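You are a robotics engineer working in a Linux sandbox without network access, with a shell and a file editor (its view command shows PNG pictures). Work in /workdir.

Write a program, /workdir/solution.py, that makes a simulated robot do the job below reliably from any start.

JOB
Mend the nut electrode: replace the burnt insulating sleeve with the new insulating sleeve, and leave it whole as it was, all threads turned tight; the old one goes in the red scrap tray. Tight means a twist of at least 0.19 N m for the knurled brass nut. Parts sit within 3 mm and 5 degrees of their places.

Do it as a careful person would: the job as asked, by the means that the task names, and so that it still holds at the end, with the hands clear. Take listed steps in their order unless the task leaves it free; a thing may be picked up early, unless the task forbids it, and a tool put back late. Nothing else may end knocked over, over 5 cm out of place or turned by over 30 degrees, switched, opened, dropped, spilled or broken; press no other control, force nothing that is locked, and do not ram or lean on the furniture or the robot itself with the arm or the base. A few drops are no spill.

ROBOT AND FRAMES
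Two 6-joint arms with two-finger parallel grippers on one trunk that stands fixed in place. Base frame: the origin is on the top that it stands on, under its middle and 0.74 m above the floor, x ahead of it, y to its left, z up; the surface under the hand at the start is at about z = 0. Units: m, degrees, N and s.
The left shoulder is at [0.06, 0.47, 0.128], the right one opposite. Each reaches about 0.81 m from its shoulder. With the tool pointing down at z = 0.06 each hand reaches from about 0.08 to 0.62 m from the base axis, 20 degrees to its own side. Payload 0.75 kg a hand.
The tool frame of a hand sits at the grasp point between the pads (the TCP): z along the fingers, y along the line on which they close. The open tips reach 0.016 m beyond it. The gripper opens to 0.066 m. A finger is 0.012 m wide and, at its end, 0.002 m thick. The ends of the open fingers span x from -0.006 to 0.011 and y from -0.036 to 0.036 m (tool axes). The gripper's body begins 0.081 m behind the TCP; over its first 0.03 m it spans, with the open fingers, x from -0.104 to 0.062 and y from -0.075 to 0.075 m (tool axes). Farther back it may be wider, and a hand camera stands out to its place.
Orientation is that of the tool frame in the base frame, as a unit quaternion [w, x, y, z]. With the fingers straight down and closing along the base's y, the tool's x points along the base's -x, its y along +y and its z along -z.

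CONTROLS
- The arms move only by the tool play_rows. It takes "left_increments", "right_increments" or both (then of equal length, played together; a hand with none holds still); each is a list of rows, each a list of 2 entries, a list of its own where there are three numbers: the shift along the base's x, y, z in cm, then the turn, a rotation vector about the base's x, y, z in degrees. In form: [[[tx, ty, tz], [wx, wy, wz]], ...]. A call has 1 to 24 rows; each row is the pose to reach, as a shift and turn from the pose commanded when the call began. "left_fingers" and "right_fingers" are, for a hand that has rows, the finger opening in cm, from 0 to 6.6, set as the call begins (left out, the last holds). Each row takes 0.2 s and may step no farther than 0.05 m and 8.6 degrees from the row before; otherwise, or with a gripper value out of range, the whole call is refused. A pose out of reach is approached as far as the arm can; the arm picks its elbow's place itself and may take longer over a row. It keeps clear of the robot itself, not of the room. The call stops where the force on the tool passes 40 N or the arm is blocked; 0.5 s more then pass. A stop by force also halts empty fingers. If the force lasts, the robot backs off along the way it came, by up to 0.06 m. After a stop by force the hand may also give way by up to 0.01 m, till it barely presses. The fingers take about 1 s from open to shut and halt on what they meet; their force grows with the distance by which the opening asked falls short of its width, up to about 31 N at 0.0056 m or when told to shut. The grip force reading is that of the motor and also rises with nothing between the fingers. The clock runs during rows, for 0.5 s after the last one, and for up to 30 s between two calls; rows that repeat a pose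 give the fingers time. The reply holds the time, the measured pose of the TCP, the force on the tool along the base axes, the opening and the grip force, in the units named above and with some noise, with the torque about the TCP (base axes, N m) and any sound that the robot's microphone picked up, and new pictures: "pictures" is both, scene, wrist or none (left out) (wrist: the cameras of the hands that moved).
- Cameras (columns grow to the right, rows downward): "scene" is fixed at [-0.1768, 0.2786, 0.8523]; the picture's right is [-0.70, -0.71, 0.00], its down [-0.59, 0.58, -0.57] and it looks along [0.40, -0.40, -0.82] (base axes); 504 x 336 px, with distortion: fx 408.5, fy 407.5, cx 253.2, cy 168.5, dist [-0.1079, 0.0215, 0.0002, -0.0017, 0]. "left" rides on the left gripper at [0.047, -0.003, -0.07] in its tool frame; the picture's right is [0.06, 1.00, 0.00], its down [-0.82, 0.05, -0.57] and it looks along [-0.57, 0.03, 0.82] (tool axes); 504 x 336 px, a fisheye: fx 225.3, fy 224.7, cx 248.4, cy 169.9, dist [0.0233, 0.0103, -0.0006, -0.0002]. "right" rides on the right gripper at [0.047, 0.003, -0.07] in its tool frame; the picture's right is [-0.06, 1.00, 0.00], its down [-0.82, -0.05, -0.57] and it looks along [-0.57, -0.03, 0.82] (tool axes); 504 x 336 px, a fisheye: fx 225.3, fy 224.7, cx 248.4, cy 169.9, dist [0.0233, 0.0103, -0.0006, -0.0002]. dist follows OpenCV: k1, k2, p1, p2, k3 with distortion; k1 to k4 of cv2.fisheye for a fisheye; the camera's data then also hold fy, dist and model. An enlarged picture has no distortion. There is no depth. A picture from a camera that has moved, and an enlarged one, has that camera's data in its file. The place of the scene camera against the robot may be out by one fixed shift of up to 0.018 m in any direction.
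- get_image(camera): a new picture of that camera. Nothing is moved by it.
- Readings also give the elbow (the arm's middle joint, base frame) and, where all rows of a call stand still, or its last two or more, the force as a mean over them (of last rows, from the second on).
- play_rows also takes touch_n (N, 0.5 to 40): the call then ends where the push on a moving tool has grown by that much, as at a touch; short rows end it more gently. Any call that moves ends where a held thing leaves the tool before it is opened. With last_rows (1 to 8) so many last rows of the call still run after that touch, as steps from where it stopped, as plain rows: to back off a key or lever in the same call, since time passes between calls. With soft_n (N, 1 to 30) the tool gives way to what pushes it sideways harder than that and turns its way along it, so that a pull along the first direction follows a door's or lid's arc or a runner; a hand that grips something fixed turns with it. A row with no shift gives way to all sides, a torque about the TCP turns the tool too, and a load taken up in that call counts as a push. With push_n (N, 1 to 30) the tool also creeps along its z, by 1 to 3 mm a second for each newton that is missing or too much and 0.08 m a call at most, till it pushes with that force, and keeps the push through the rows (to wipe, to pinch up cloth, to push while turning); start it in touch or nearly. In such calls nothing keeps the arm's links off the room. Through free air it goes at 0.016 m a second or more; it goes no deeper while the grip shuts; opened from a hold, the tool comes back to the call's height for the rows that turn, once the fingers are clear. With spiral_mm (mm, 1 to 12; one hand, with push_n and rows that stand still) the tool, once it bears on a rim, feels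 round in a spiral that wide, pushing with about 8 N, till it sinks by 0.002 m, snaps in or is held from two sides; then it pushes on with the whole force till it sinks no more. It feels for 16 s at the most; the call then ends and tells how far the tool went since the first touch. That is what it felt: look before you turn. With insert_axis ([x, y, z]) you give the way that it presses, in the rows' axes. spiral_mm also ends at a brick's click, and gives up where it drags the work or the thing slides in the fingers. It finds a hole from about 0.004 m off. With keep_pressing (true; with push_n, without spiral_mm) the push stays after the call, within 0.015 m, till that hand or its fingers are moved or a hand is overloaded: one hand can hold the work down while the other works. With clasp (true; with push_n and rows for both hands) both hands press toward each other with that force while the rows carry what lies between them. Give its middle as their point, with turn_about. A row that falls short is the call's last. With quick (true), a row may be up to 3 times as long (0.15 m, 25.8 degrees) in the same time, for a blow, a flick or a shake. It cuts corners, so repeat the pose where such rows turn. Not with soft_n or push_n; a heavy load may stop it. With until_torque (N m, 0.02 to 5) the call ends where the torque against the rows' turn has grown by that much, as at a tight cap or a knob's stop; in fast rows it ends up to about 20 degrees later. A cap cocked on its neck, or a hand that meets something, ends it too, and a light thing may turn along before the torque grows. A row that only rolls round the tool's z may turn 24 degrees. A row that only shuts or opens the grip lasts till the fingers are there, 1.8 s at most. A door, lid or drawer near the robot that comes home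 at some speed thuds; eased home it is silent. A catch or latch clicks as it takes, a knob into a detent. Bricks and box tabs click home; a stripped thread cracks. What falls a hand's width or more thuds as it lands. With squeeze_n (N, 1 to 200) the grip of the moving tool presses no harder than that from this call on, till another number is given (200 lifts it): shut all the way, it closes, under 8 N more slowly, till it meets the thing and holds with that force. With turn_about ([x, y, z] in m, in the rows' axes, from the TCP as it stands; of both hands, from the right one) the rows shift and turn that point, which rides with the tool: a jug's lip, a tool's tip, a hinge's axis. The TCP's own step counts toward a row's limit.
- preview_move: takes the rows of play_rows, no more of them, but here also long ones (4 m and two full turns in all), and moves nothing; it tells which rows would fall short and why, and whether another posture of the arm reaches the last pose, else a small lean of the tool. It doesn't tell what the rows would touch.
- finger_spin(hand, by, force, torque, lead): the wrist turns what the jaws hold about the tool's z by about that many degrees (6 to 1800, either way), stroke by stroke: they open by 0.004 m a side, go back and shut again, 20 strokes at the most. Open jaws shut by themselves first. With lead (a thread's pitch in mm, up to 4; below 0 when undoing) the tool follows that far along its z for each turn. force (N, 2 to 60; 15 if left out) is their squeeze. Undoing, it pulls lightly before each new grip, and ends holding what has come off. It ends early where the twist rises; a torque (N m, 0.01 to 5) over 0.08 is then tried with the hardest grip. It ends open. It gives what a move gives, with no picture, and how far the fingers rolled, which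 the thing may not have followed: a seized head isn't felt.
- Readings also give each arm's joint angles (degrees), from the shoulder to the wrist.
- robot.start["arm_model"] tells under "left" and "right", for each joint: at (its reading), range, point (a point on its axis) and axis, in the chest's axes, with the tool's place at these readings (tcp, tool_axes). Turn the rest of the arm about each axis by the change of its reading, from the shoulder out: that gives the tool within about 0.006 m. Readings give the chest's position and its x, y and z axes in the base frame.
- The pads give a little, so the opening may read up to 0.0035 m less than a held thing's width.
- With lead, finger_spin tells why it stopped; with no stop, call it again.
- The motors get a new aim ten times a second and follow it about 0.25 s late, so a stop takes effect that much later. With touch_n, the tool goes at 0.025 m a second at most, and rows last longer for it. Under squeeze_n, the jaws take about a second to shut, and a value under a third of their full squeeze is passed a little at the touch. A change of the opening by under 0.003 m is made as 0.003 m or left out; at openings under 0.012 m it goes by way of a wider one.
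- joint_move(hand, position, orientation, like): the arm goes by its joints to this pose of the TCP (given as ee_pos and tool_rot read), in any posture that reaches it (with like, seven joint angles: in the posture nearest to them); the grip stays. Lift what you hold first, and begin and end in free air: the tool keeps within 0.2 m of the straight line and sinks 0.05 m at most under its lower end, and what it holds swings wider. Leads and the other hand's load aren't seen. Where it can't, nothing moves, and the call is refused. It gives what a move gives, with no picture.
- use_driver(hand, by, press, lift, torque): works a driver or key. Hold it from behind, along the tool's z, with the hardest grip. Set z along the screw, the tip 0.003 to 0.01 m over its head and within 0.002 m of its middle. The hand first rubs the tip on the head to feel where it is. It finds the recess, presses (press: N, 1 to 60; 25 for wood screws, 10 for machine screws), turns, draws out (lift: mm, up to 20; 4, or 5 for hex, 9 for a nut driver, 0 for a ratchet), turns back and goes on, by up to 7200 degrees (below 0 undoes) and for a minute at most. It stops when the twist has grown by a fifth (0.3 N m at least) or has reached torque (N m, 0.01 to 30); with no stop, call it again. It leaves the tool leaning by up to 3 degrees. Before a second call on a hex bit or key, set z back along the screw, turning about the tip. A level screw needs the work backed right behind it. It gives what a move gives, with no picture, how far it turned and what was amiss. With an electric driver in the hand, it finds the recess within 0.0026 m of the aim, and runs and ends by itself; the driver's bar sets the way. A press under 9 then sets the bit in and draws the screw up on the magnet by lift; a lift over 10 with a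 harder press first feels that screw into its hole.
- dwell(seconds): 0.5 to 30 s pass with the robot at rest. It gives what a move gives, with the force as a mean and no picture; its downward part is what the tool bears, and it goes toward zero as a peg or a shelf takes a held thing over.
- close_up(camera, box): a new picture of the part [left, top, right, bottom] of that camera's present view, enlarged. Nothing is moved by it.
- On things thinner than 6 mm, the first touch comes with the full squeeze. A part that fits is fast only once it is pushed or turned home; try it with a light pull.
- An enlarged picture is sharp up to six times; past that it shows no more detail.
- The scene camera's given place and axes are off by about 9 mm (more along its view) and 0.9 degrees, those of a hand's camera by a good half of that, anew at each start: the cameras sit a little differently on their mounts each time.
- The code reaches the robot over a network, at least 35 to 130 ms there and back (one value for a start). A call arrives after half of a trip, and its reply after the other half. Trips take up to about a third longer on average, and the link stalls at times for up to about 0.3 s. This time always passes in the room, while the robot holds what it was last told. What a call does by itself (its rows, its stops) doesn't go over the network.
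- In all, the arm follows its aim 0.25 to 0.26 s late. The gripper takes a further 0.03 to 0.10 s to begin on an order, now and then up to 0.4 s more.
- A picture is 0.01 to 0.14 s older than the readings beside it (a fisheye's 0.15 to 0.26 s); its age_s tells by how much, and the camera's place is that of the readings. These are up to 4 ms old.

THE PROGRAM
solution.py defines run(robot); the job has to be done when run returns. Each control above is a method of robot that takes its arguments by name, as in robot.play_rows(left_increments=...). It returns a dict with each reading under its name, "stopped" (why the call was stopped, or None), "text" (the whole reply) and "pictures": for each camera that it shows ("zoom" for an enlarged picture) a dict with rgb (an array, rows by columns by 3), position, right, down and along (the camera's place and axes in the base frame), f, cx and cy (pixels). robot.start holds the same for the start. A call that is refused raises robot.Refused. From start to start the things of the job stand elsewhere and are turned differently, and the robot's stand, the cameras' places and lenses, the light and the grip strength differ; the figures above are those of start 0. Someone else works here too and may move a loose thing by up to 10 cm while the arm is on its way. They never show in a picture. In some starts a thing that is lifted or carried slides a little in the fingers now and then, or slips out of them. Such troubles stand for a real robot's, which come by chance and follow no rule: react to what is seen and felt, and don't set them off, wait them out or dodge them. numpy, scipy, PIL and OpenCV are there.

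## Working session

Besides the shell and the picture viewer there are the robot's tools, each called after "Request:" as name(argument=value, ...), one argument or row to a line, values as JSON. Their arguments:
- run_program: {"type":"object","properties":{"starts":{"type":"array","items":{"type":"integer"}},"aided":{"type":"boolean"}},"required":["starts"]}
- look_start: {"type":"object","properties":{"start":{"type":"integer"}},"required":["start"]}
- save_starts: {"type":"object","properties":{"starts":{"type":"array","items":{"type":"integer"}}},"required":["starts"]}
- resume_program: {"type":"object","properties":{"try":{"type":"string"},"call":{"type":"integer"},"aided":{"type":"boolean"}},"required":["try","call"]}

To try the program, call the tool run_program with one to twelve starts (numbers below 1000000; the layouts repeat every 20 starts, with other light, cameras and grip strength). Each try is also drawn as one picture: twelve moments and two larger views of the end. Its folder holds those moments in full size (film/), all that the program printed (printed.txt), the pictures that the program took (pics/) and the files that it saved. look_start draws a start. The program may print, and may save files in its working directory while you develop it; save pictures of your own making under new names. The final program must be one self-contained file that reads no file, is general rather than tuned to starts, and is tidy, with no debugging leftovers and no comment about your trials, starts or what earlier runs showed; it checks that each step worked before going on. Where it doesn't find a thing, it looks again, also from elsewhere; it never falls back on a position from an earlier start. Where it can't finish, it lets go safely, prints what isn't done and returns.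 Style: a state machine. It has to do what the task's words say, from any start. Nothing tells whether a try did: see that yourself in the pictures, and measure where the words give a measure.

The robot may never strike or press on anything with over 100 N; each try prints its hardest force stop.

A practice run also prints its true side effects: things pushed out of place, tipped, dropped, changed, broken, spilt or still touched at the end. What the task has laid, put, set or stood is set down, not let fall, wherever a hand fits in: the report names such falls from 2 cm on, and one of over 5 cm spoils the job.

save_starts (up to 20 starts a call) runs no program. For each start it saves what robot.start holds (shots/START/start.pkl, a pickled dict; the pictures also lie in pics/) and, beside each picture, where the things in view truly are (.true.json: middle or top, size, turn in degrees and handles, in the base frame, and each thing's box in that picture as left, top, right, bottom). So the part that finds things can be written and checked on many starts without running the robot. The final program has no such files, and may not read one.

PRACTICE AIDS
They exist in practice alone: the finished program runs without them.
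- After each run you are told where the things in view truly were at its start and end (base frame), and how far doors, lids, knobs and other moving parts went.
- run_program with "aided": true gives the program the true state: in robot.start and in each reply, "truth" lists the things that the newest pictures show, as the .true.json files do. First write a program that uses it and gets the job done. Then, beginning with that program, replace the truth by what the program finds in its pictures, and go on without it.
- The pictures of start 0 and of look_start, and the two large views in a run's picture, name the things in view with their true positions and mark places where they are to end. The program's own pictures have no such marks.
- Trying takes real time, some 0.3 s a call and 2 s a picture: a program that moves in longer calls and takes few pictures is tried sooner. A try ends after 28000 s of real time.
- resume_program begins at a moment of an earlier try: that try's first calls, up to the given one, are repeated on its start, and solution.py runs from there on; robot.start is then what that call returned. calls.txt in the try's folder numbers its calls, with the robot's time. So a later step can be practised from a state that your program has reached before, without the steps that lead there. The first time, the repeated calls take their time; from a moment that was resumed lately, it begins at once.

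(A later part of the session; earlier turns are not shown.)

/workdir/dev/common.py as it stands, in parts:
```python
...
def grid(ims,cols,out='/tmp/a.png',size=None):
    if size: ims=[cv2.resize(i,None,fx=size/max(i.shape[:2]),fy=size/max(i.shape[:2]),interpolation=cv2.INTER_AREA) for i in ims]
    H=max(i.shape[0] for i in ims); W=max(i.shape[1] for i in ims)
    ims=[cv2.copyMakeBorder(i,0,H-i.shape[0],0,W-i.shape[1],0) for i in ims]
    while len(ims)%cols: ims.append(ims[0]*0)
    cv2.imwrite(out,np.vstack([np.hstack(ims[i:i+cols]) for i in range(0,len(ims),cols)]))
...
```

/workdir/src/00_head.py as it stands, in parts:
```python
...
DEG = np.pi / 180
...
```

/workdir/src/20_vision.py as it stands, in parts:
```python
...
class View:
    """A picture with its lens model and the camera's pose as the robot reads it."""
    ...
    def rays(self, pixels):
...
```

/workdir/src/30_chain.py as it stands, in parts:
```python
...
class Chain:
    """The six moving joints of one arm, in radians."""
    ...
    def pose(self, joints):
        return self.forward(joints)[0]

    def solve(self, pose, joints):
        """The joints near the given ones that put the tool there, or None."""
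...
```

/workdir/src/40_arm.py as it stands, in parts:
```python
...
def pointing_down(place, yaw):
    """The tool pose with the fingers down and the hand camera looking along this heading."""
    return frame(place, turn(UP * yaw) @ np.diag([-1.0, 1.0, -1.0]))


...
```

```bash
cd /workdir; grep -B14 'insert new' runs/014_start0/printed.txt | cut -c1-200;  grep -B22 'insert nut' runs/014_start0/printed.txt | cut -c1-200; cat runs/014_start0/calls.txt | tail -3; ls runs/014_start0
```

```text
  T new insulating sleeve ([0.189, 0.099, 0.019], [0.018, 0.018, 0.038], -161.0, 0, [0.0, 0.038])
    glide [-0.04 -1.27 17.68] [0.31 0.34 0.4 ] 5.0 4.2 2.2
    glide [-0.27 -0.08 13.1 ] [ 0.11 -0.15  0.01] 5.0 4.6 2.2
    glide [-0.38  0.03  8.53] [ 0.04 -0.16  0.08] 5.0 4.6 2.7
    glide [-0.29  0.16  3.85] [ 0.05 -0.2   0.09] 5.0 4.7 1.9
    glide [ 0.12 -0.07 -0.94] [ 0.16 -0.32 -0.04] 3.9 4.8 2.8
shut new open 0.0168 31.6 tool [-58.56  78.11  41.08] lag [ 0.23 -0.31 -0.37  0.05  0.17 -0.05] tq 0.06 [0.6, -1.2, 4.4] []
base 0.93 [-0.43  0.85 -0.31 -0.33 -0.15 -0.05]
see new 0.8 [ 0.12 -0.15 -0.52  0.34 -0.1   0.  ]
  T new insulating sleeve ([0.251, 0.019, 0.097], [0.018, 0.018, 0.038], -157.0, 0, [0.078, 0.117])
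    glide [ 0.29 -0.01 30.6 ] [0.57 0.06 0.16] 3.5 3.7 1.7
    glide [ 0.11  0.08 27.5 ] [0.52 0.04 0.17] 3.5 3.1 2.3
    glide [ 0.21 -0.5  24.32] [0.54 0.06 0.18] 3.5 3.2 5.4
    glide [ 0.21 -0.16 23.82] [0.6  0.07 0.13] 3.8 0.5 11.8
insert new False [ 0.21 -0.16 18.82]
    glide [-0.5  -0.25 10.92] [-0.1  -0.04  0.67] 5.0 5.2 1.9
    glide [0.01 0.44 5.68] [-0.15 -0.04  0.69] 5.0 5.2 2.4
    glide [ 0.3  -0.16  1.23] [-0.13 -0.04  0.72] 5.0 4.4 0.9
    glide [ 0.36  1.25 -0.92] [0.34 0.03 0.84] 1.2 2.1 0.7
shut nut open 0.0432 30.6 tool [-137.96   77.12   20.39] lag [-0.41 -0.29 -0.41  0.03  0.32 -0.18] tq -0.06 [-0.9, -2.1, 6.9] []
base 0.95 [-0.52  0.19  0.2  -0.12 -0.04 -0.02]
see nut 0.54 [-0.14 -0.11  0.64 -0.32  0.92 -0.01]
  T knurled brass nut ([0.25, 0.019, 0.145], [0.044, 0.044, 0.02], -95.0, 0, [0.135, 0.155])
    glide [ 0.44  0.49 74.68] [-0.18  0.54  0.08] 3.5 5.1 -0.3
    glide [ 0.43  0.79 72.92] [-0.03  0.25  0.21] 3.5 1.8 0.9
    glide [ 0.84 -0.22 69.63] [-0.05  0.24  0.17] 5.2 3.3 0.5
    glide [ 0.65  0.13 63.96] [ 0.1  -0.05 -0.05] 3.5 5.7 0.0
    glide [-0.24 -0.58 62.17] [-0.03 -0.07 -0.1 ] 3.5 1.8 0.3
    glide [-0.86  0.76 56.78] [ 0.23 -0.01 -0.14] 5.2 5.4 0.6
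    glide [-0.53 -0.02 56.37] [-0.01 -0.08 -0.13] 3.5 0.4 0.9
    glide [-0.16 -0.18 50.43] [-0.12 -0.29 -1.44] 6.6 5.9 0.9
    glide [-0.46  0.8  46.34] [-0.   -0.27 -1.51] 3.5 4.1 1.0
    glide [-0.61  1.4  41.69] [ 0.54 -0.11 -1.51] 3.5 4.6 -0.4
    glide [-0.66 -1.39 40.79] [-0.04 -0.22 -1.53] 3.5 0.9 0.2
    glide [-0.19 -2.18 38.68] [-0.34 -0.35 -1.65] 6.1 2.1 0.4
    glide [-0.19 -2.08 35.69] [-0.4  -0.32 -1.66] 7.5 3.0 1.1
    glide [ 0.25 -1.8  32.69] [-0.5  -0.38 -1.63] 8.0 3.0 8.5
insert nut False [ 0.25 -1.8  27.69]
485 642.3 s close_up
486 643.9 s play_rows
487 646.5 s play_rows
calls.txt
film
film.png
log.pkl
pics
printed.txt
solution.py
```

```bash
cd /workdir; cat > dev/s2.py <<'E'
exec(open('/workdir/dev/common.py').read())
ims=[]
for n in sys.argv[1:]:
    s=pickle.load(open(f'/workdir/shots/{n}/start.pkl','rb'))
    ims+=[s['pictures'][k]['rgb'][:,:,::-1].copy() for k in ('scene','left','right')]
grid(ims,3)
E
python3 dev/s2.py 0 13 14 17; ls shots/0 shots/0/pics; python3 -c "
import pickle
s=pickle.load(open('/workdir/shots/0/start.pkl','rb'));print(s.keys());print({k:v for k,v in s['pictures']['scene'].items() if k!='rgb'}); print(s['text'][:1500])"
```

```text
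shots/0:
pics
start.pkl

shots/0/pics:
000_left.json
000_left.png
000_left.true.json
000_right.json
000_right.png
000_right.true.json
000_scene.json
000_scene.png
000_scene.true.json
dict_keys(['stopped', 'text', 'time', 'left_ee_pos', 'left_tool_rot', 'left_wrist_force', 'left_torque', 'left_gripper_width', 'left_finger_force', 'left_joint angles', 'left_elbow', 'right_ee_pos', 'right_tool_rot', 'right_wrist_force', 'right_torque', 'right_gripper_width', 'right_finger_force', 'right_joint angles', 'right_elbow', 'chest position', 'chest axes', 'pictures', 'arm_model'])
{'position': array([-0.1768,  0.2786,  0.8523]), 'right': array([-0.703 , -0.7112,  0.    ]), 'down': array([-0.5866,  0.5798, -0.5655]), 'along': array([ 0.4021, -0.3975, -0.8248]), 'f': 408.5, 'cx': 253.2, 'cy': 168.5, 'fy': 407.5, 'dist': array([-0.1079,  0.0215,  0.0002, -0.0017,  0.    ]), 'model': 'radial', 'age_s': 0.05}
time: 0.0
left_ee_pos: [0.3318, 0.1225, 0.2711]
left_tool_rot: [-0.007, 0.003, 1.0, 0.009]
left_wrist_force: [-0.7, 0.8, 0.1]
left_torque: [0.02, 0.0, 0.03]
left_gripper_width: 0.066
left_finger_force: 0.0
left_joint angles: [51.9, 19.6, 0.0, 54.9, 0.1, 106.8, 51.6]
left_elbow: [0.1571, 0.347, 0.391]
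right_ee_pos: [0.3075, -0.1742, 0.2976]
right_tool_rot: [-0.006, -0.002, 1.0, -0.008]
right_wrist_force: [0.0, -0.1, 0.6]
right_torque: [0.04, 0.01, 0.0]
right_gripper_width: 0.066
right_finger_force: 0.1
right_joint angles: [50.1, 8.0, 0.0, 66.4, 0.0, 106.7, 49.8]
right_elbow: [0.125, -0.393, 0.417]
chest position: [-0.0001, -0.0001, 0.1281]
chest axes: [[1.0, -0.0002, 0.0], [0.0002, 1.0, 0.0], [0.0, 0.0, 1.0]]
```

View /tmp/a.png

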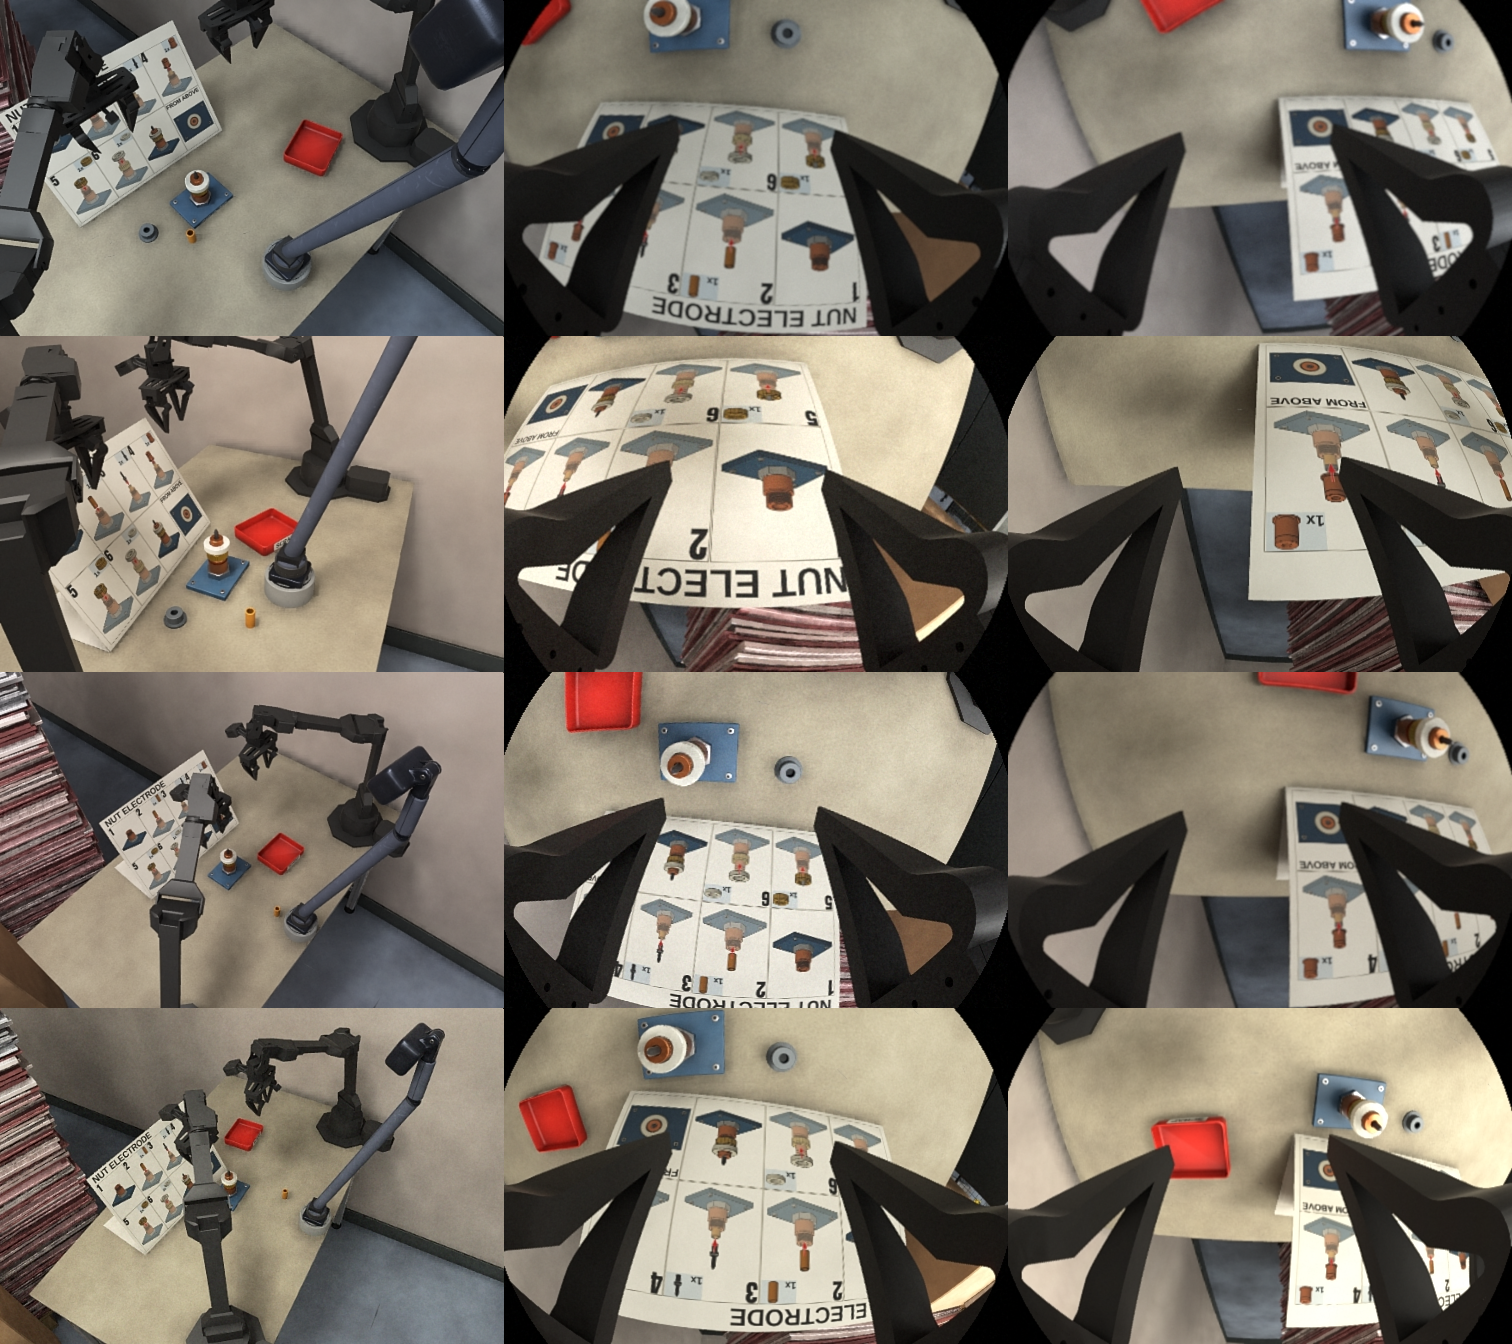

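```bash
cd /workdir; cat > dev/s3.py <<'E'
exec(open('/workdir/dev/common.py').read())
import json
for n in range(20):
    s=pickle.load(open(f'/workdir/shots/{n}/start.pkl','rb'))
    T={}
    for c in ('scene','left','right'):
        j=json.load(open(f'/workdir/shots/{n}/pics/000_{c}.true.json'))
        j=j if isinstance(j,list) else j[list(j)[0]] if len(j)==1 else j
        if n==0 and c=='left': print(j)
        for t in (j if isinstance(j,list) else j['things']): T[t['name']]=t
    print(n,s['left_ee_pos'],s['right_ee_pos'],T['leaflet']['centre'],T['leaflet']['yaw'],T['red scrap tray']['centre'],T['red scrap tray']['yaw'])
s=pickle.load(open(f'/workdir/shots/0/start.pkl','rb'))
ch=Chain(s,'left'); print(ch.limits/DEG, ch.shoulder)
for z in (0.02,0.05,0.1,0.17,0.25,0.3):
    row=[]
    for r in (0.2,0.24,0.28,0.32,0.4,0.45,0.5,0.54,0.57,0.6):
        q=ch.solve(pointing_down(ch.shoulder*[1,1,0]+[r*0.5,-r*0.866,z],-60*DEG),ch.zero)
        row.append('   --    ' if q is None else '%3d %3d %3d'%tuple(q[[1,2,4]]/DEG))
    print(z,' | '.join(row))
E
python3 dev/s3.py 2>&1 | cut -c1-900
```

```text
{'time_s': 0.0, 'things': [{'name': 'new insulating sleeve', 'centre': [0.189, 0.099, 0.019], 'size': [0.018, 0.018, 0.038], 'yaw': -161.0, 'tilt': 0, 'foot_top_z': [0.0, 0.038], 'box': [231, -36, 247, -16]}, {'name': 'black guide pin', 'centre': [0.25, 0.02, 0.096], 'size': [0.018, 0.018, 0.056], 'yaw': -90.0, 'tilt': 0, 'foot_top_z': [0.068, 0.124], 'box': [145, 5, 162, 19]}, {'name': 'copper head', 'centre': [0.25, 0.02, 0.087], 'size': [0.033, 0.033, 0.034], 'yaw': -90.0, 'tilt': 0, 'foot_top_z': [0.07, 0.104], 'box': [142, -3, 175, 29]}, {'name': 'white spatter ring', 'centre': [0.25, 0.02, 0.087], 'size': [0.052, 0.052, 0.013], 'yaw': -90.0, 'tilt': 0, 'foot_top_z': [0.08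, 0.093], 'box': [134, -13, 191, 41]}, {'name': 'knurled brass nut', 'centre': [0.25, 0.02, 0.07], 'size': [0.044, 0.044, 0.02], 'yaw': -90.0, 'tilt': 0, 'foot_top_z': [0.06, 0.08], 'box': [161, -1, 191, 34]}, {'na
0 [0.3318, 0.1225, 0.2711] [0.3075, -0.1742, 0.2976] [0.476, 0.051, 0.133] -93.0 [0.162, -0.273, 0.015] -72.0
1 [0.2786, 0.0744, 0.2713] [0.2938, -0.1963, 0.2726] [0.515, 0.068, 0.133] -81.0 [0.208, -0.194, 0.015] -93.0
2 [0.314, 0.1631, 0.2719] [0.2593, -0.1268, 0.3016] [0.461, 0.01, 0.133] -88.0 [0.106, -0.243, 0.015] -81.0
3 [0.3087, 0.1733, 0.2721] [0.3246, -0.1385, 0.2715] [0.452, 0.003, 0.133] -90.0 [0.242, -0.202, 0.015] -54.0
4 [0.3311, 0.1231, 0.2712] [0.2881, -0.2056, 0.2726] [0.447, -0.116, 0.133] -83.0 [0.217, -0.231, 0.015] -107.0
5 [0.2994, 0.1898, 0.3165] [0.3334, -0.1126, 0.2713] [0.42, -0.007, 0.133] -94.0 [0.218, -0.134, 0.015] -98.0
6 [0.2759, 0.0842, 0.2708] [0.3311, -0.12, 0.2714] [0.428, 0.112, 0.133] -90.0 [0.228, -0.249, 0.015] -82.0
7 [0.2783, 0.0765, 0.271] [0.2942, -0.1957, 0.2722] [0.439, 0.082, 0.133] -87.0 [0.147, -0.287, 0.015] -115.0
8 [0.3135, 0.1637, 0.2716] [0.3346, -0.1101, 0.2715] [0.486, -0.056, 0.133] -94.0 [0.166, -0.162, 0.015] -113.0
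9 [0.2844, 0.0498, 0.2707] [0.3058, -0.1771, 0.2724] [0.469, -0.046, 0.133] -85.0 [0.216, -0.296, 0.015] -78.0
10 [0.3284, 0.1321, 0.2713] [0.3131, -0.1632, 0.2723] [0.491, 0.119, 0.133] -99.0 [0.216, -0.177, 0.015] -52.0
11 [0.3358, 0.1105, 0.2714] [0.2679, -0.1059, 0.3058] [0.497, -0.103, 0.133] -97.0 [0.135, -0.162, 0.015] -122.0
12 [0.3176, 0.1556, 0.2715] [0.311, -0.1677, 0.2719] [0.479, 0.115, 0.133] -86.0 [0.272, -0.207, 0.015] -96.0
13 [0.2996, 0.1879, 0.2722] [0.3282, -0.1285, 0.2715] [0.341, 0.07, 0.133] -86.0 [0.107, -0.156, 0.015] -115.0
14 [0.2859, 0.044, 0.2707] [0.3385, -0.2448, 0.2731] [0.512, -0.008, 0.133] -93.0 [0.202, -0.185, 0.015] -93.0
15 [0.2818, 0.0621, 0.271] [0.3252, -0.1371, 0.272] [0.412, -0.026, 0.133] -88.0 [0.177, -0.234, 0.015] -104.0
16 [0.285, 0.045, 0.2703] [0.3033, -0.1807, 0.272] [0.421, 0.015, 0.133] -86.0 [0.274, -0.344, 0.015] -75.0
17 [0.3343, 0.1147, 0.2712] [0.2575, -0.1302, 0.3002] [0.484, 0.127, 0.133] -98.0 [0.39, -0.249, 0.015] -88.0
18 [0.2762, 0.0855, 0.2714] [0.3044, -0.1792, 0.2721] [0.524, -0.07, 0.133] -98.0 [0.17, -0.26, 0.015] -95.0
19 [0.278, 0.079, 0.2708] [0.2916, -0.2, 0.2725] [0.473, 0.026, 0.133] -94.0 [0.141, -0.277, 0.015] -98.0
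[[-175.  175.]
 [-104.   70.]
 [   2.  178.]
 [-175.  175.]
 [-105.  126.]
 [-175.  175.]] [0.06  0.47  0.128]
0.02 -13 148  44 |  -5 141  44 |   0 133  46 |   6 124  48 |  19 105  54 |  27  92  60 |  35  77  67 |  44  61  74 |  52  46  81 |    --    
0.05 -18 145  52 | -10 138  52 |  -3 130  52 |   3 122  54 |  16 103  60 |  24  90  65 |  33  74  71 |  42  59  78 |  51  42  86 |    --    
0.1 -24 139  65 | -16 132  63 |  -9 125  63 |  -1 117  64 |  12  99  68 |  20  85  73 |  30  69  79 |  40  52  86 |  51  32  96 |    --    
0.17 -29 128  80 | -21 122  78 | -13 115  77 |  -6 108  77 |   8  90  81 |  18  76  85 |  29  58  92 |  42  36 101 |    --     |    --    
0.25 -29 113  96 | -22 108  94 | -14 101  93 |  -7  94  93 |   8  75  96 |  19  59 101 |  35  33 111 |    --     |    --     |    --    
0.3 -28 102 105 | -20  97 103 | -13  90 102 |  -6  83 102 |  10  62 106 |  23  42 113 |    --     |    --     |    --     |    --    
```

```bash
cd /workdir; cat > dev/s4.py <<'E'
exec(open('/workdir/dev/common.py').read())
import json
def tones(rgb):
    r,g,b=np.log(cv2.GaussianBlur(rgb.astype(np.float32),(0,0),0.8)+6).transpose(2,0,1); return np.dstack([(r+g+b)/3,r-b,2*g-r-b])
ims=[];ims2=[]
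for n in range(20):
    s=pickle.load(open(f'/workdir/shots/{n}/start.pkl','rb'))
    for c in ('left','right'):
        v=View(s['pictures'][c]); t=tones(v.rgb)
        px=np.dstack(np.meshgrid(np.arange(504),np.arange(336))).reshape(-1,2); d=v.rays(px)@v.pose[:3,:3].T
        P=v.pose[:3,3]-d*v.pose[2,3]/d[:,2:]; m=(d[:,2]<-0.6)&(P[:,0]>0.05)&(P[:,0]<0.45)&(abs(P[:,1])<0.45)&(px[:,1]<100)
        T=np.median(t.reshape(-1,3)[m],0); print(n,c,T, np.exp(T[0]))
        rel=t-T
        if c=='left':
            ims.append(np.clip(128+rel[...,[0,2,1]]*[80,500,500],0,255).astype(np.uint8)); ims2.append((np.clip(np.linalg.norm(rel[...,1:],axis=2)/0.2,0,1)*255).astype(np.uint8))
grid([cv2.cvtColor(i,cv2.COLOR_GRAY2BGR) for i in ims2],5,size=330)
E
python3 dev/s4.py 2>&1 | paste - - | cut -c1-150
```

```text
0 left [4.834 0.149 0.088] 125.65564	0 right [4.984 0.142 0.067] 145.99591
1 left [4.911 0.379 0.089] 135.74234	1 right [4.761 0.352 0.118] 116.89151
2 left [5.33  0.287 0.088] 206.52371	2 right [5.136 0.285 0.095] 170.00072
3 left [4.893 0.115 0.127] 133.33893	3 right [4.829 0.38  0.077] 125.08945
4 left [5.123 0.173 0.072] 167.80087	4 right [4.782 0.17  0.075] 119.351616
5 left [5.28 0.23 0.09] 196.46227	5 right [5.095 0.2   0.065] 163.12888
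6 left [5.17  0.219 0.045] 175.92021	6 right [5.11  0.241 0.016] 165.66792
7 left [5.215 0.174 0.055] 183.92448	7 right [5.064 0.25  0.056] 158.2759
8 left [5.18  0.216 0.066] 177.60942	8 right [5.232 0.234 0.063] 187.11293
9 left [4.887 0.262 0.104] 132.61589	9 right [4.959 0.273 0.099] 142.40625
10 left [5.011 0.343 0.116] 150.07971	10 right [4.877 0.355 0.103] 131.27383
11 left [5.085 0.161 0.012] 161.50677	11 right [5.161 0.244 0.009] 174.31215
12 left [ 5.173  0.094 -0.001] 176.4144	12 right [4.947 0.116 0.001] 140.79147
13 left [5.291 0.208 0.079] 198.62904	13 right [4.899 0.228 0.098] 134.10672
14 left [5.092 0.194 0.072] 162.7759	14 right [4.896 0.236 0.084] 133.74196
15 left [4.74  0.201 0.067] 114.42266	15 right [4.863 0.128 0.061] 129.35971
16 left [4.987 0.177 0.055] 146.49794	16 right [4.767 0.186 0.058] 117.59211
17 left [5.071 0.232 0.111] 159.4099	17 right [5.204 0.262 0.115] 182.08437
18 left [4.988 0.241 0.033] 146.71437	18 right [4.986 0.3   0.046] 146.29208
19 left [5.042 0.269 0.036] 154.76321	19 right [5.112 0.232 0.038] 165.9588
```

View /tmp/a.png

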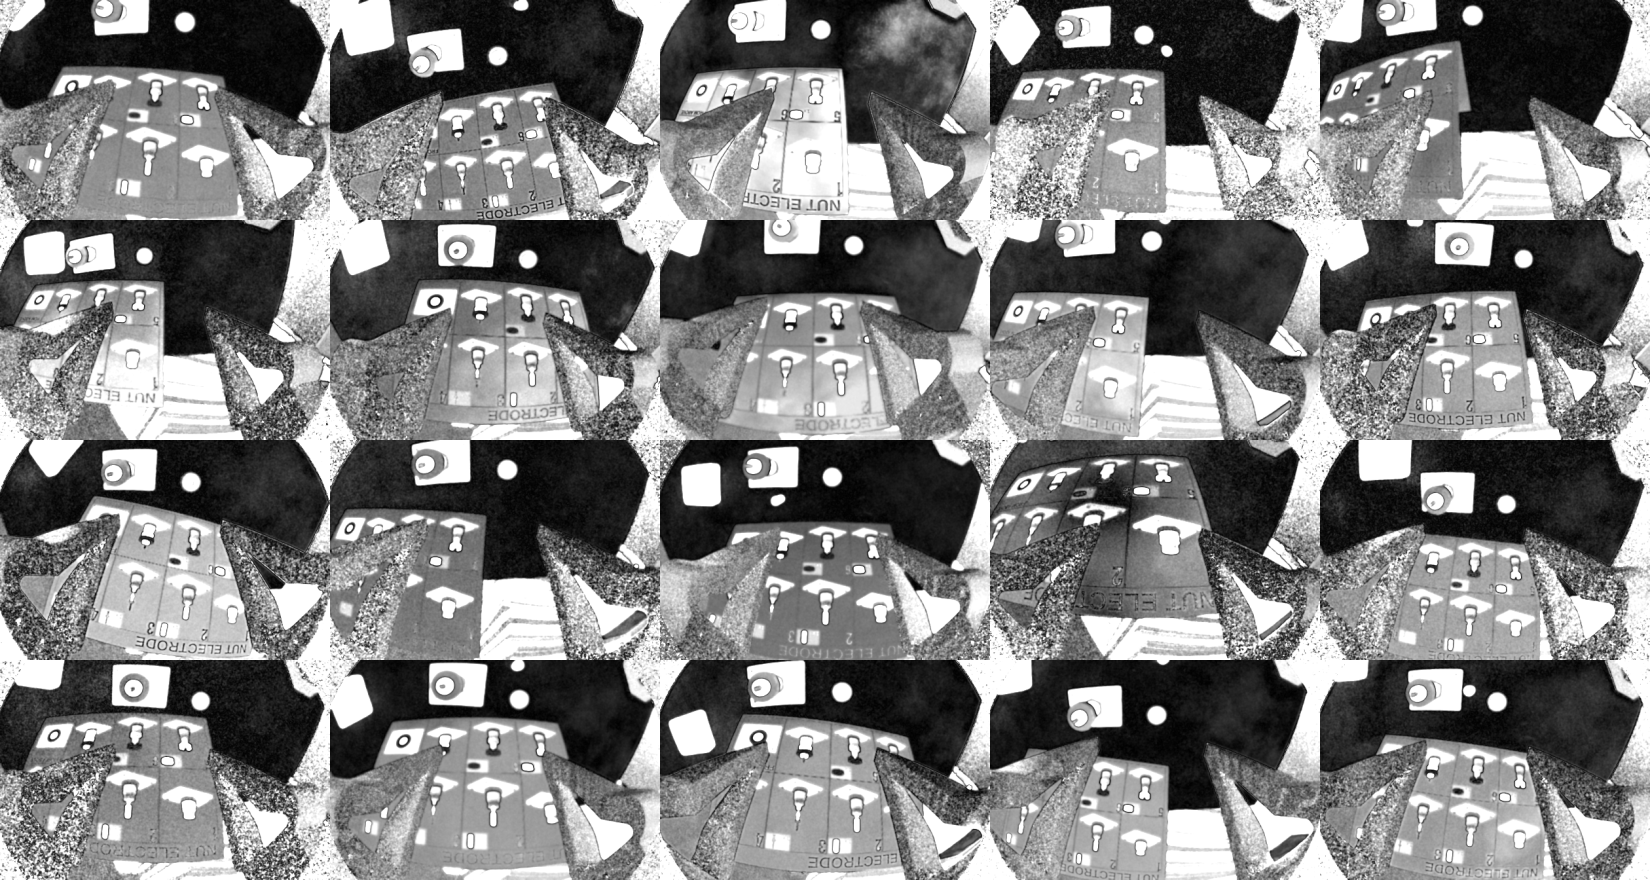

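```bash
cd /workdir; cat > dev/j1.py <<'E'
exec(open('/workdir/dev/common.py').read())
L=pickle.load(open(glob.glob(f'/workdir/runs/{sys.argv[1]}*/log.pkl')[0],'rb')); side=sys.argv[4] if len(sys.argv)>4 else 'left'
np.set_printoptions(precision=2, suppress=True, linewidth=200, floatmode='fixed', sign=' ')
for i in range(int(sys.argv[2]),int(sys.argv[3])):
    n,k,r,p=L[i]; q=L[i+1][3]
    if n!='play_rows' or side+'_increments' not in k: print(i,n); continue
    a,b=p[side],q[side]
    print(i,len(k[side+'_increments']),'daim',(b['aim']-a['aim'])[:5]/DEG,'dq',(b['joints']-a['joints'])[:5]/DEG,'lag',(b['aim']-b['joints'])[:5]/DEG,'q',b['joints'][1:3]/DEG,r[side+'_wrist_force'])
E
python3 dev/j1.py 014 360 380; python3 dev/j1.py 014 322 345
```

```text
360 7 daim [ -0.05 -12.26 -16.59   0.02  26.90] dq [ -0.50 -11.53 -15.42   0.19  27.23] lag [ 0.04 -1.02 -1.57 -0.13 -0.01] q [  5.43  94.14] [0.1, 0.2, -4.1]
361 8 daim [-14.72  23.07 -32.47  -0.23   9.58] dq [-14.57  22.73 -32.82  -0.33   9.48] lag [-0.12 -0.67 -1.22 -0.02  0.09] q [ 28.16  61.32] [-3.5, 7.3, -4.2]
362 2 daim [-0.16  0.75  2.50  0.26 -2.20] dq [-0.02  0.57  1.59  0.11 -2.29] lag [-0.26 -0.50 -0.31  0.13  0.18] q [ 28.73  62.91] [-0.7, -1.4, 0.8]
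363 close_up
364 close_up
365 2 daim [ 0.66  0.04  0.61 -0.74 -0.42] dq [-0.02  0.11  0.82 -0.35 -0.52] lag [ 0.43 -0.57 -0.52 -0.26  0.28] q [ 28.84  63.73] [0.5, -0.6, -0.3]
366 2 daim [ 0.21  0.08  0.54 -0.34 -0.64] dq [ 0.13 -0.01  0.35 -0.33 -0.30] lag [ 0.50 -0.48 -0.33 -0.28 -0.05] q [ 28.83  64.08] [0.7, -0.3, 0.9]
367 2 daim [ 0.06  0.05  0.59 -0.13 -0.62] dq [ 0.00  0.27  0.18 -0.01 -0.48] lag [ 0.56 -0.70  0.07 -0.41 -0.19] q [ 29.10  64.26] [0.9, -1.7, 0.5]
368 2 daim [ 0.13  0.00  0.67 -0.14 -0.62] dq [ 0.15  0.03  1.03 -0.33 -1.03] lag [ 0.54 -0.73 -0.29 -0.22  0.22] q [ 29.14  65.29] [1.0, 0.1, 0.0]
369 2 daim [ 0.06  0.00  0.66  0.00 -0.71] dq [ 0.11 -0.00  0.35  0.03 -0.47] lag [ 0.49 -0.73  0.03 -0.26 -0.02] q [ 29.14  65.64] [0.6, -0.5, 0.3]
370 2 daim [ 0.05  0.06  0.58  0.03 -0.67] dq [ 0.03  0.02  1.01 -0.04 -0.76] lag [ 0.51 -0.69 -0.41 -0.18  0.07] q [ 29.15  66.65] [1.0, -2.2, 0.6]
371 2 daim [ 0.00  0.16  0.41 -0.11 -0.69] dq [-0.01 -0.02  0.10  0.02 -0.34] lag [ 0.52 -0.51 -0.10 -0.32 -0.29] q [ 29.14  66.75] [0.8, -0.6, 0.9]
372 2 daim [-0.01  0.04  0.60  0.13 -0.74] dq [ 0.05  0.04  1.07 -0.17 -1.32] lag [ 0.46 -0.51 -0.57 -0.01  0.29] q [ 29.18  67.82] [1.6, -1.9, 0.9]
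373 2 daim [ 0.00  0.19  0.36 -0.04 -0.41] dq [ 0.00 -0.00  0.80 -0.03 -0.68] lag [ 0.45 -0.32 -1.01 -0.03  0.55] q [ 29.17  68.62] [1.5, -3.2, 1.0]
374 2 daim [ 0.00  0.32  0.15  0.00 -0.40] dq [ 0.01  0.48  0.10 -0.05 -0.03] lag [ 0.44 -0.48 -0.97  0.02  0.18] q [ 29.66  68.72] [-1.2, 4.2, -0.4]
375 2 daim [ 0.00  0.15  0.42  0.00 -0.84] dq [ 0.07  0.11 -0.02  0.11 -0.66] lag [ 0.37 -0.44 -0.53 -0.09 -0.00] q [ 29.77  68.70] [-0.2, -0.1, 0.2]
376 2 daim [-0.72  0.04  0.60  0.37 -0.87] dq [-0.01 -0.01  0.42 -0.01 -0.74] lag [-0.34 -0.39 -0.35  0.30 -0.13] q [ 29.76  69.12] [0.8, -1.0, 0.4]
377 2 daim [-0.00  0.06  0.58  0.00 -0.77] dq [-0.03  0.05  0.49  0.06 -0.59] lag [-0.31 -0.39 -0.26  0.24 -0.31] q [ 29.81  69.61] [0.0, -0.6, 1.1]
378 2 daim [-0.01  0.12  0.48  0.03 -0.62] dq [-0.05 -0.00  0.59 -0.03 -0.70] lag [-0.28 -0.26 -0.37  0.29 -0.23] q [ 29.81  70.20] [0.5, -2.8, 8.5]
379 close_up
322 2 daim [-0.55  1.05 -1.05  0.00  0.37] dq [-0.03  1.21 -1.22 -0.01  0.57] lag [-0.30 -0.21 -1.78 -0.11  0.37] q [ 28.73  60.91] [-4.5, 7.1, -3.4]
323 close_up
324 close_up
325 2 daim [ 0.00 -0.00  1.63 -0.10 -1.02] dq [-0.09  0.05  0.30 -0.03 -0.65] lag [-0.21 -0.26 -0.46 -0.18 -0.00] q [ 28.78  61.22] [0.2, -1.2, 1.8]
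326 2 daim [-0.09  0.05  0.59  0.32 -0.67] dq [-0.01  0.36  0.23  0.03 -0.44] lag [-0.29 -0.57 -0.10  0.11 -0.23] q [ 29.13  61.44] [-1.4, 0.9, -0.3]
327 2 daim [ 0.00 -1.80  1.50  0.06 -1.19] dq [-0.00 -0.22  1.33 -0.04 -1.04] lag [-0.29 -2.15  0.07  0.21 -0.37] q [ 28.91  62.77] [3.1, -8.9, -0.3]
328 2 daim [ 0.00 -0.26  1.10  0.10 -1.07] dq [ 0.03 -0.63  1.86  0.23 -1.71] lag [-0.32 -1.78 -0.68  0.08  0.27] q [ 28.28  64.63] [4.0, -9.2, 0.7]
329 2 daim [ 0.00 -0.00  0.67 -0.29 -0.82] dq [-0.05 -0.06  0.33 -0.19 -0.30] lag [-0.27 -1.72 -0.35 -0.02 -0.25] q [ 28.22  64.96] [1.5, -3.1, -0.2]
330 2 daim [-0.05 -0.06  0.76  0.20 -0.81] dq [-0.03  0.01  0.67  0.02 -0.84] lag [-0.29 -1.79 -0.25  0.16 -0.22] q [ 28.23  65.63] [3.5, -6.6, 0.1]
331 2 daim [ 0.00 -0.00  0.67  0.13 -0.79] dq [ 0.06 -0.07  0.62 -0.05 -0.68] lag [-0.35 -1.72 -0.20  0.35 -0.33] q [ 28.16  66.25] [3.0, -7.3, 0.7]
332 2 daim [ 0.00  1.63  0.11  0.08 -0.20] dq [-0.05  0.22  0.25  0.24 -0.26] lag [-0.30 -0.32 -0.35  0.19 -0.27] q [ 28.39  66.50] [-0.2, 0.5, 1.1]
333 2 daim [ 0.00  0.26  0.25  0.00 -0.39] dq [ 0.02  0.26  0.40 -0.02 -0.77] lag [-0.32 -0.32 -0.50  0.21  0.11] q [ 28.64  66.90] [-0.5, -1.5, 1.4]
334 2 daim [ 0.00  0.12  0.48  0.00 -0.41] dq [-0.01  0.02  0.52  0.08 -0.42] lag [-0.30 -0.22 -0.53  0.13  0.11] q [ 28.67  67.41] [0.1, -0.8, 1.0]
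335 2 daim [ 0.00  0.18  0.37 -0.28 -0.44] dq [-0.22 -0.00  0.58  0.01 -0.51] lag [-0.08 -0.04 -0.74 -0.16  0.18] q [ 28.66  68.00] [1.6, -1.3, 0.0]
336 2 daim [ 0.65  0.26  0.24 -0.24 -0.43] dq [ 0.21  0.60  0.15 -0.32 -0.36] lag [ 0.36 -0.37 -0.65 -0.08  0.11] q [ 29.26  68.15] [-0.4, 1.8, 0.5]
337 2 daim [ 0.11 -0.00  0.67 -0.05 -0.83] dq [ 0.07  0.37 -0.05 -0.05 -0.24] lag [ 0.40 -0.74  0.07 -0.07 -0.48] q [ 29.63  68.09] [0.0, 0.5, 0.0]
338 2 daim [ 0.06  0.00  0.68  0.00 -0.65] dq [ 0.07 -0.00  0.57  0.01 -0.78] lag [ 0.39 -0.74  0.19 -0.08 -0.35] q [ 29.63  68.66] [0.0, -1.6, 1.6]
339 2 daim [ 0.00  0.00  0.68  0.00 -0.57] dq [ 0.04 -0.00  1.12 -0.01 -0.91] lag [ 0.35 -0.73 -0.26 -0.07 -0.01] q [ 29.62  69.78] [1.0, -2.0, 0.1]
340 2 daim [ 0.00  0.05  0.59 -0.07 -0.84] dq [-0.02 -0.01  0.24  0.01 -0.38] lag [ 0.37 -0.68  0.09 -0.15 -0.47] q [ 29.62  70.02] [1.3, -1.3, 1.5]
341 2 daim [-0.02  0.10  0.51  0.03 -0.67] dq [ 0.02  0.00  0.58  0.01 -0.79] lag [ 0.34 -0.58  0.03 -0.13 -0.35] q [ 29.62  70.60] [0.6, -0.2, 1.4]
342 2 daim [ 0.02  0.09  0.54 -0.02 -0.71] dq [ 0.02  0.32  0.22 -0.01 -0.45] lag [ 0.33 -0.82  0.35 -0.15 -0.61] q [ 29.94  70.82] [1.6, -1.2, 1.8]
343 2 daim [ 0.00  0.00  0.65 -0.11 -0.71] dq [ 0.00 -0.30  0.68 -0.02 -0.68] lag [ 0.33 -0.52  0.32 -0.25 -0.64] q [ 29.64  71.50] [1.8, -3.6, 10.1]
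344 close_up
```

```bash
cd /workdir; python3 dev/j1.py 014 344 360 | cut -c1-190; python3 dev/j1.py 014 414 445 | cut -c1-190; python3 - <<'E'
import pickle
L=pickle.load(open('/workdir/runs/014_start0/log.pkl','rb'))
print(L[372][1]); print(L[372][2]['text'])
E
```

```text
344 close_up
345 2 daim [ 0.00 -0.30  0.03  0.10  0.03] dq [-0.00 -0.01  0.02  0.01 -0.05] lag [ 0.33 -0.80  0.33 -0.16 -0.56] q [ 29.63  71.52] [0.1, 0.8, 4.9]
346 2 daim [ 0.00  0.00  0.00  0.00  0.00] dq [ 0.00 -0.01  0.44 -0.05 -0.55] lag [ 0.33 -0.80 -0.11 -0.11 -0.01] q [ 29.62  71.96] [0.8, -2.6, 1.0]
347 3 daim [ 0.00 -2.34 -5.33 -0.04  5.64] dq [-0.00 -0.93 -5.00  0.02  6.06] lag [ 0.33 -2.21 -0.44 -0.17 -0.43] q [ 28.69  66.96] [0.2, -0.9, -1.9]
348 close_up
349 3 daim [ 0.00 -0.38 -5.14  0.00  5.53] dq [ 0.06 -1.20 -3.76 -0.21  4.71] lag [ 0.28 -1.40 -1.82  0.04  0.39] q [ 27.50  63.20] [0.6, 0.9, -2.7]
350 8 daim [ 15.22 -20.89  32.17   0.42  -9.19] dq [ 14.84 -20.73  30.50   0.56  -8.86] lag [ 0.66 -1.56 -0.14 -0.11  0.05] q [  6.77  93.70] [1.0, -5.1, 1.1]
351 6 daim [  0.38   9.25  12.96  -0.28 -20.95] dq [  0.76   8.07  13.10  -0.50 -21.18] lag [ 0.28 -0.38 -0.29  0.11  0.29] q [  14.84  106.80] [1.4, 0.0, 2.6]
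352 close_up
353 2 daim [-0.78  0.01  1.13  0.14 -1.02] dq [-0.04  0.02  1.14  0.22 -0.90] lag [-0.46 -0.39 -0.30  0.03  0.17] q [  14.85  107.95] [-0.3, -1.4, 1.8]
354 2 daim [-0.27  0.40  0.53  0.00 -1.06] dq [-0.22  0.32  0.39  0.01 -1.02] lag [-0.51 -0.32 -0.16  0.02  0.13] q [  15.18  108.33] [-0.5, -0.7, 2.0]
355 2 daim [-0.10  0.44  0.48  0.00 -0.87] dq [-0.04  0.42  0.55 -0.00 -0.99] lag [-0.57 -0.30 -0.22  0.02  0.25] q [  15.59  108.88] [-0.3, -1.3, 1.9]
356 2 daim [-0.06  0.55  0.31  0.00 -0.80] dq [-0.10  0.45  0.53  0.01 -1.03] lag [-0.53 -0.19 -0.44  0.00  0.48] q [  16.04  109.41] [-0.2, -1.1, 2.4]
357 2 daim [ 0.00  0.66  0.15  0.00 -0.72] dq [-0.03  0.61  0.10 -0.01 -0.68] lag [-0.51 -0.14 -0.40  0.02  0.44] q [  16.65  109.51] [-0.8, -0.7, 0.9]
358 2 daim [ 0.00  0.16  0.04  0.07 -0.12] dq [-0.05  0.31  0.04  0.03  0.13] lag [-0.46 -0.28 -0.39  0.06  0.19] q [  16.96  109.55] [0.0, -0.9, 0.7]
359 2 daim [ 0.00  0.00  0.00  0.00  0.00] dq [-0.05  0.00  0.02  0.02 -0.13] lag [-0.41 -0.29 -0.41  0.03  0.32] q [  16.96  109.56] [-0.9, -2.1, 6.9]
414 2 daim [ 0.55  1.81  0.54 -0.36 -0.96] dq [ 0.20  0.76  0.01 -0.44 -0.67] lag [ 0.22 -0.49 -0.24 -0.03 -0.53] q [ 30.03  73.83] [-0.4, 3.5, 1.2]
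415 2 daim [ 0.00  0.00  0.00  0.00  0.00] dq [ 0.01  0.04 -0.04 -0.10 -0.01] lag [ 0.21 -0.52 -0.20  0.07 -0.52] q [ 30.06  73.79] [-1.2, 3.4, 2.9]
416 2 daim [ 0.07  0.15 -0.54 -0.13  0.37] dq [ 0.00  0.00  0.00  0.00  0.00] lag [ 0.28 -0.37 -0.74 -0.06 -0.15] q [ 30.06  73.79] [-0.9, 5.6, 0.9]
417 6 daim [ 0.00  0.00  0.00  0.00  0.00] dq [ 0.16  0.07  0.03 -0.21  0.29] lag [ 0.12 -0.44 -0.77  0.15 -0.44] q [ 30.13  73.82] [-2.1, 4.5, 6.7]
418 6 daim [ 0.00  0.00  0.00  0.00  0.00] dq [-0.06  0.03 -0.01 -0.16  0.13] lag [ 0.18 -0.48 -0.77  0.31 -0.57] q [ 30.17  73.81] [-2.3, 7.3, 2.7]
419 6 daim [ 0.00  0.00  0.00  0.00  0.00] dq [-0.16  0.06 -0.03  0.14 -0.22] lag [ 0.34 -0.54 -0.74  0.17 -0.35] q [ 30.23  73.78] [-1.3, 6.6, 0.3]
420 6 daim [ 0.00  0.00  0.00  0.00  0.00] dq [ 0.02  0.09 -0.05  0.12 -0.14] lag [ 0.32 -0.63 -0.69  0.05 -0.21] q [ 30.32  73.73] [-1.7, 5.6, 0.6]
421 2 daim [-0.04  0.15 -0.28 -0.11  0.38] dq [-0.01  0.01 -0.02  0.03  0.02] lag [ 0.29 -0.49 -0.95 -0.10  0.15] q [ 30.33  73.71] [-2.0, 6.1, 0.2]
422 2 daim [ 0.00  0.00  0.00  0.00  0.00] dq [ 0.04  0.06 -0.09 -0.06  0.28] lag [ 0.26 -0.54 -0.86 -0.03 -0.12] q [ 30.39  73.62] [-1.8, 6.5, -0.4]
423 17 daim [ 0.00  0.00  0.00  0.00  0.00] dq [ 0.04  0.01 -0.02 -0.01  0.22] lag [ 0.21 -0.55 -0.84 -0.02 -0.34] q [ 30.40  73.61] [-1.6, 5.2, -0.8]
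424 2 daim [ 0.07  0.08  0.37 -0.04 -0.31] dq [ 0.01  0.04 -0.07 -0.02 -0.49] lag [ 0.27 -0.52 -0.39 -0.04 -0.16] q [ 30.44  73.53] [-0.1, 2.0, 0.7]
425 2 daim [ 0.00  0.00  0.00  0.00  0.00] dq [ 0.14  0.00  0.04 -0.09 -0.16] lag [ 0.13 -0.52 -0.43  0.05 -0.00] q [ 30.44  73.57] [-0.1, 2.4, 1.3]
426 2 daim [ 0.15  0.14 -0.32 -0.12 -0.14] dq [ 0.00  0.15 -0.25 -0.02  0.27] lag [ 0.28 -0.53 -0.49 -0.04 -0.42] q [ 30.59  73.32] [-1.6, 8.0, 0.6]
427 2 daim [ 0.00  0.00  0.00  0.00  0.00] dq [ 0.15  0.05 -0.05 -0.13 -0.07] lag [ 0.13 -0.57 -0.44  0.09 -0.35] q [ 30.64  73.26] [-1.8, 3.7, 1.0]
428 2 daim [ 0.00  0.00  0.00  0.00  0.00] dq [ 0.06 -0.04  0.05  0.02 -0.02] lag [ 0.07 -0.53 -0.49  0.07 -0.32] q [ 30.59  73.32] [-1.1, 4.1, 2.8]
429 2 daim [ 0.00  0.00  0.00  0.00  0.00] dq [ 0.06  0.02 -0.01  0.08  0.09] lag [ 0.01 -0.55 -0.49 -0.01 -0.41] q [ 30.62  73.31] [-2.0, 1.8, 4.1]
430 2 daim [ 0.00  0.00  0.00  0.00  0.00] dq [ 0.12 -0.01 -0.00  0.03 -0.02] lag [-0.11 -0.54 -0.49 -0.04 -0.40] q [ 30.61  73.31] [-1.5, 0.4, 5.0]
431 2 daim [ 0.00  0.00  0.00  0.00  0.00] dq [ 0.04 -0.05  0.15  0.05  0.01] lag [-0.14 -0.50 -0.64 -0.09 -0.40] q [ 30.56  73.46] [-0.5, 0.0, 7.5]
432 2 daim [ 0.00  0.00  0.00  0.00  0.00] dq [ 0.03  0.02  0.03 -0.03  0.10] lag [-0.17 -0.52 -0.67 -0.05 -0.51] q [ 30.58  73.49] [-2.1, 2.7, 5.1]
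433 2 daim [ 0.00  0.00  0.00  0.00  0.00] dq [ 0.01  0.00  0.01  0.03  0.18] lag [-0.18 -0.52 -0.68 -0.08 -0.69] q [ 30.59  73.51] [-1.1, 1.6, 6.8]
434 2 daim [ 0.00  0.00  0.00  0.00  0.00] dq [-0.01 -0.06  0.15  0.03  0.14] lag [-0.17 -0.46 -0.83 -0.11 -0.84] q [ 30.52  73.65] [-3.7, 8.2, 3.0]
435 2 daim [ 0.00  0.00  0.00  0.00  0.00] dq [-0.03  0.03 -0.03 -0.04  0.18] lag [-0.14 -0.49 -0.80 -0.07 -1.01] q [ 30.56  73.62] [-3.5, 8.5, 6.5]
436 2 daim [ 0.00  0.00  0.00  0.00  0.00] dq [-0.01  0.00  0.08 -0.09  0.16] lag [-0.13 -0.49 -0.88  0.03 -1.17] q [ 30.56  73.70] [-4.2, 7.4, 5.7]
437 2 daim [ 0.00  0.00  0.00  0.00  0.00] dq [-0.07  0.03 -0.03 -0.03  0.14] lag [-0.06 -0.52 -0.85  0.05 -1.31] q [ 30.59  73.68] [-3.6, 8.2, 4.2]
438 2 daim [ 0.00  0.00  0.00  0.00  0.00] dq [-0.11 -0.02  0.03  0.01 -0.02] lag [ 0.04 -0.50 -0.89  0.05 -1.28] q [ 30.57  73.71] [-4.3, 10.1, 4.8]
439 2 daim [ 0.00  0.00  0.00  0.00  0.00] dq [-0.10 -0.01  0.01 -0.09 -0.12] lag [ 0.14 -0.50 -0.90  0.14 -1.17] q [ 30.56  73.72] [-3.0, 6.8, 4.8]
440 2 daim [ 0.00  0.00  0.00  0.00  0.00] dq [-0.07  0.02  0.01 -0.07 -0.32] lag [ 0.21 -0.51 -0.90  0.21 -0.84] q [ 30.58  73.73] [-2.5, 8.1, 2.9]
441 2 daim [ 0.00  0.00  0.00  0.00  0.00] dq [-0.08  0.00 -0.01  0.02 -0.25] lag [ 0.29 -0.52 -0.90  0.19 -0.59] q [ 30.58  73.72] [-0.8, 4.7, 4.5]
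442 2 daim [ 0.00  0.00  0.00  0.00  0.00] dq [-0.06  0.02 -0.01  0.12 -0.09] lag [ 0.35 -0.53 -0.88  0.07 -0.50] q [ 30.60  73.71] [-2.0, 4.7, 4.6]
443 2 daim [ 0.00  0.00  0.00  0.00  0.00] dq [ 0.01  0.00 -0.00 -0.03  0.00] lag [ 0.34 -0.53 -0.88  0.10 -0.50] q [ 30.60  73.71] [-1.9, 6.0, 2.3]
444 2 daim [ 0.00  0.00  0.00  0.00  0.00] dq [-0.03 -0.02  0.05  0.07 -0.04] lag [ 0.37 -0.51 -0.94  0.03 -0.46] q [ 30.58  73.76] [-1.1, 5.4, 4.3]
{'left_increments': [[[-0.02822186445270436, -0.029702992135732798, -0.35234958568524655], [0.009987945122544471, 0.13313074854089765, -1.8217331346664745]], [[-0.02822186445270436, -0.029702992135732798, -0.35234958568524655], [0.009987945122544471, 0.13313074854089765, -1.8217331346664745]]]}
time: 483.4
left_ee_pos: [0.2538, 0.0136, 0.1254]
left_tool_rot: [0.023, 0.558, 0.829, 0.034]
left_wrist_force: [1.6, -1.9, 0.9]
left_torque: [0.08, -0.02, 0.06]
left_gripper_width: 0.0432
left_finger_force: 30.7
left_joint angles: [68.9, 29.2, 0.0, 67.8, -4.8, 83.2, 1.5]
left_elbow: [0.1309, 0.285, 0.3609]
right_ee_pos: [0.2499, -0.22, 0.2494]
right_tool_rot: [-0.001, -0.498, 0.867, 0.002]
right_wrist_force: [0.7, 0.0, 0.1]
right_torque: [0.02, 0.02, -0.01]
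right_gripper_width: 0.0304
right_finger_force: 0.1
right_joint angles: [52.7, -8.5, 0.0, 95.6, 0.2, 93.0, -7.1]
right_elbow: [0.0689, -0.459, 0.434]
left joints allow a turn about the tool's z of: [170.0, -170.0]
chest position: [-0.0001, -0.0001, 0.1281]
chest axes: [[1.0, 0.0, 0.0], [0.0, 1.0, 0.0], [0.0, 0.0, 1.0]]
```

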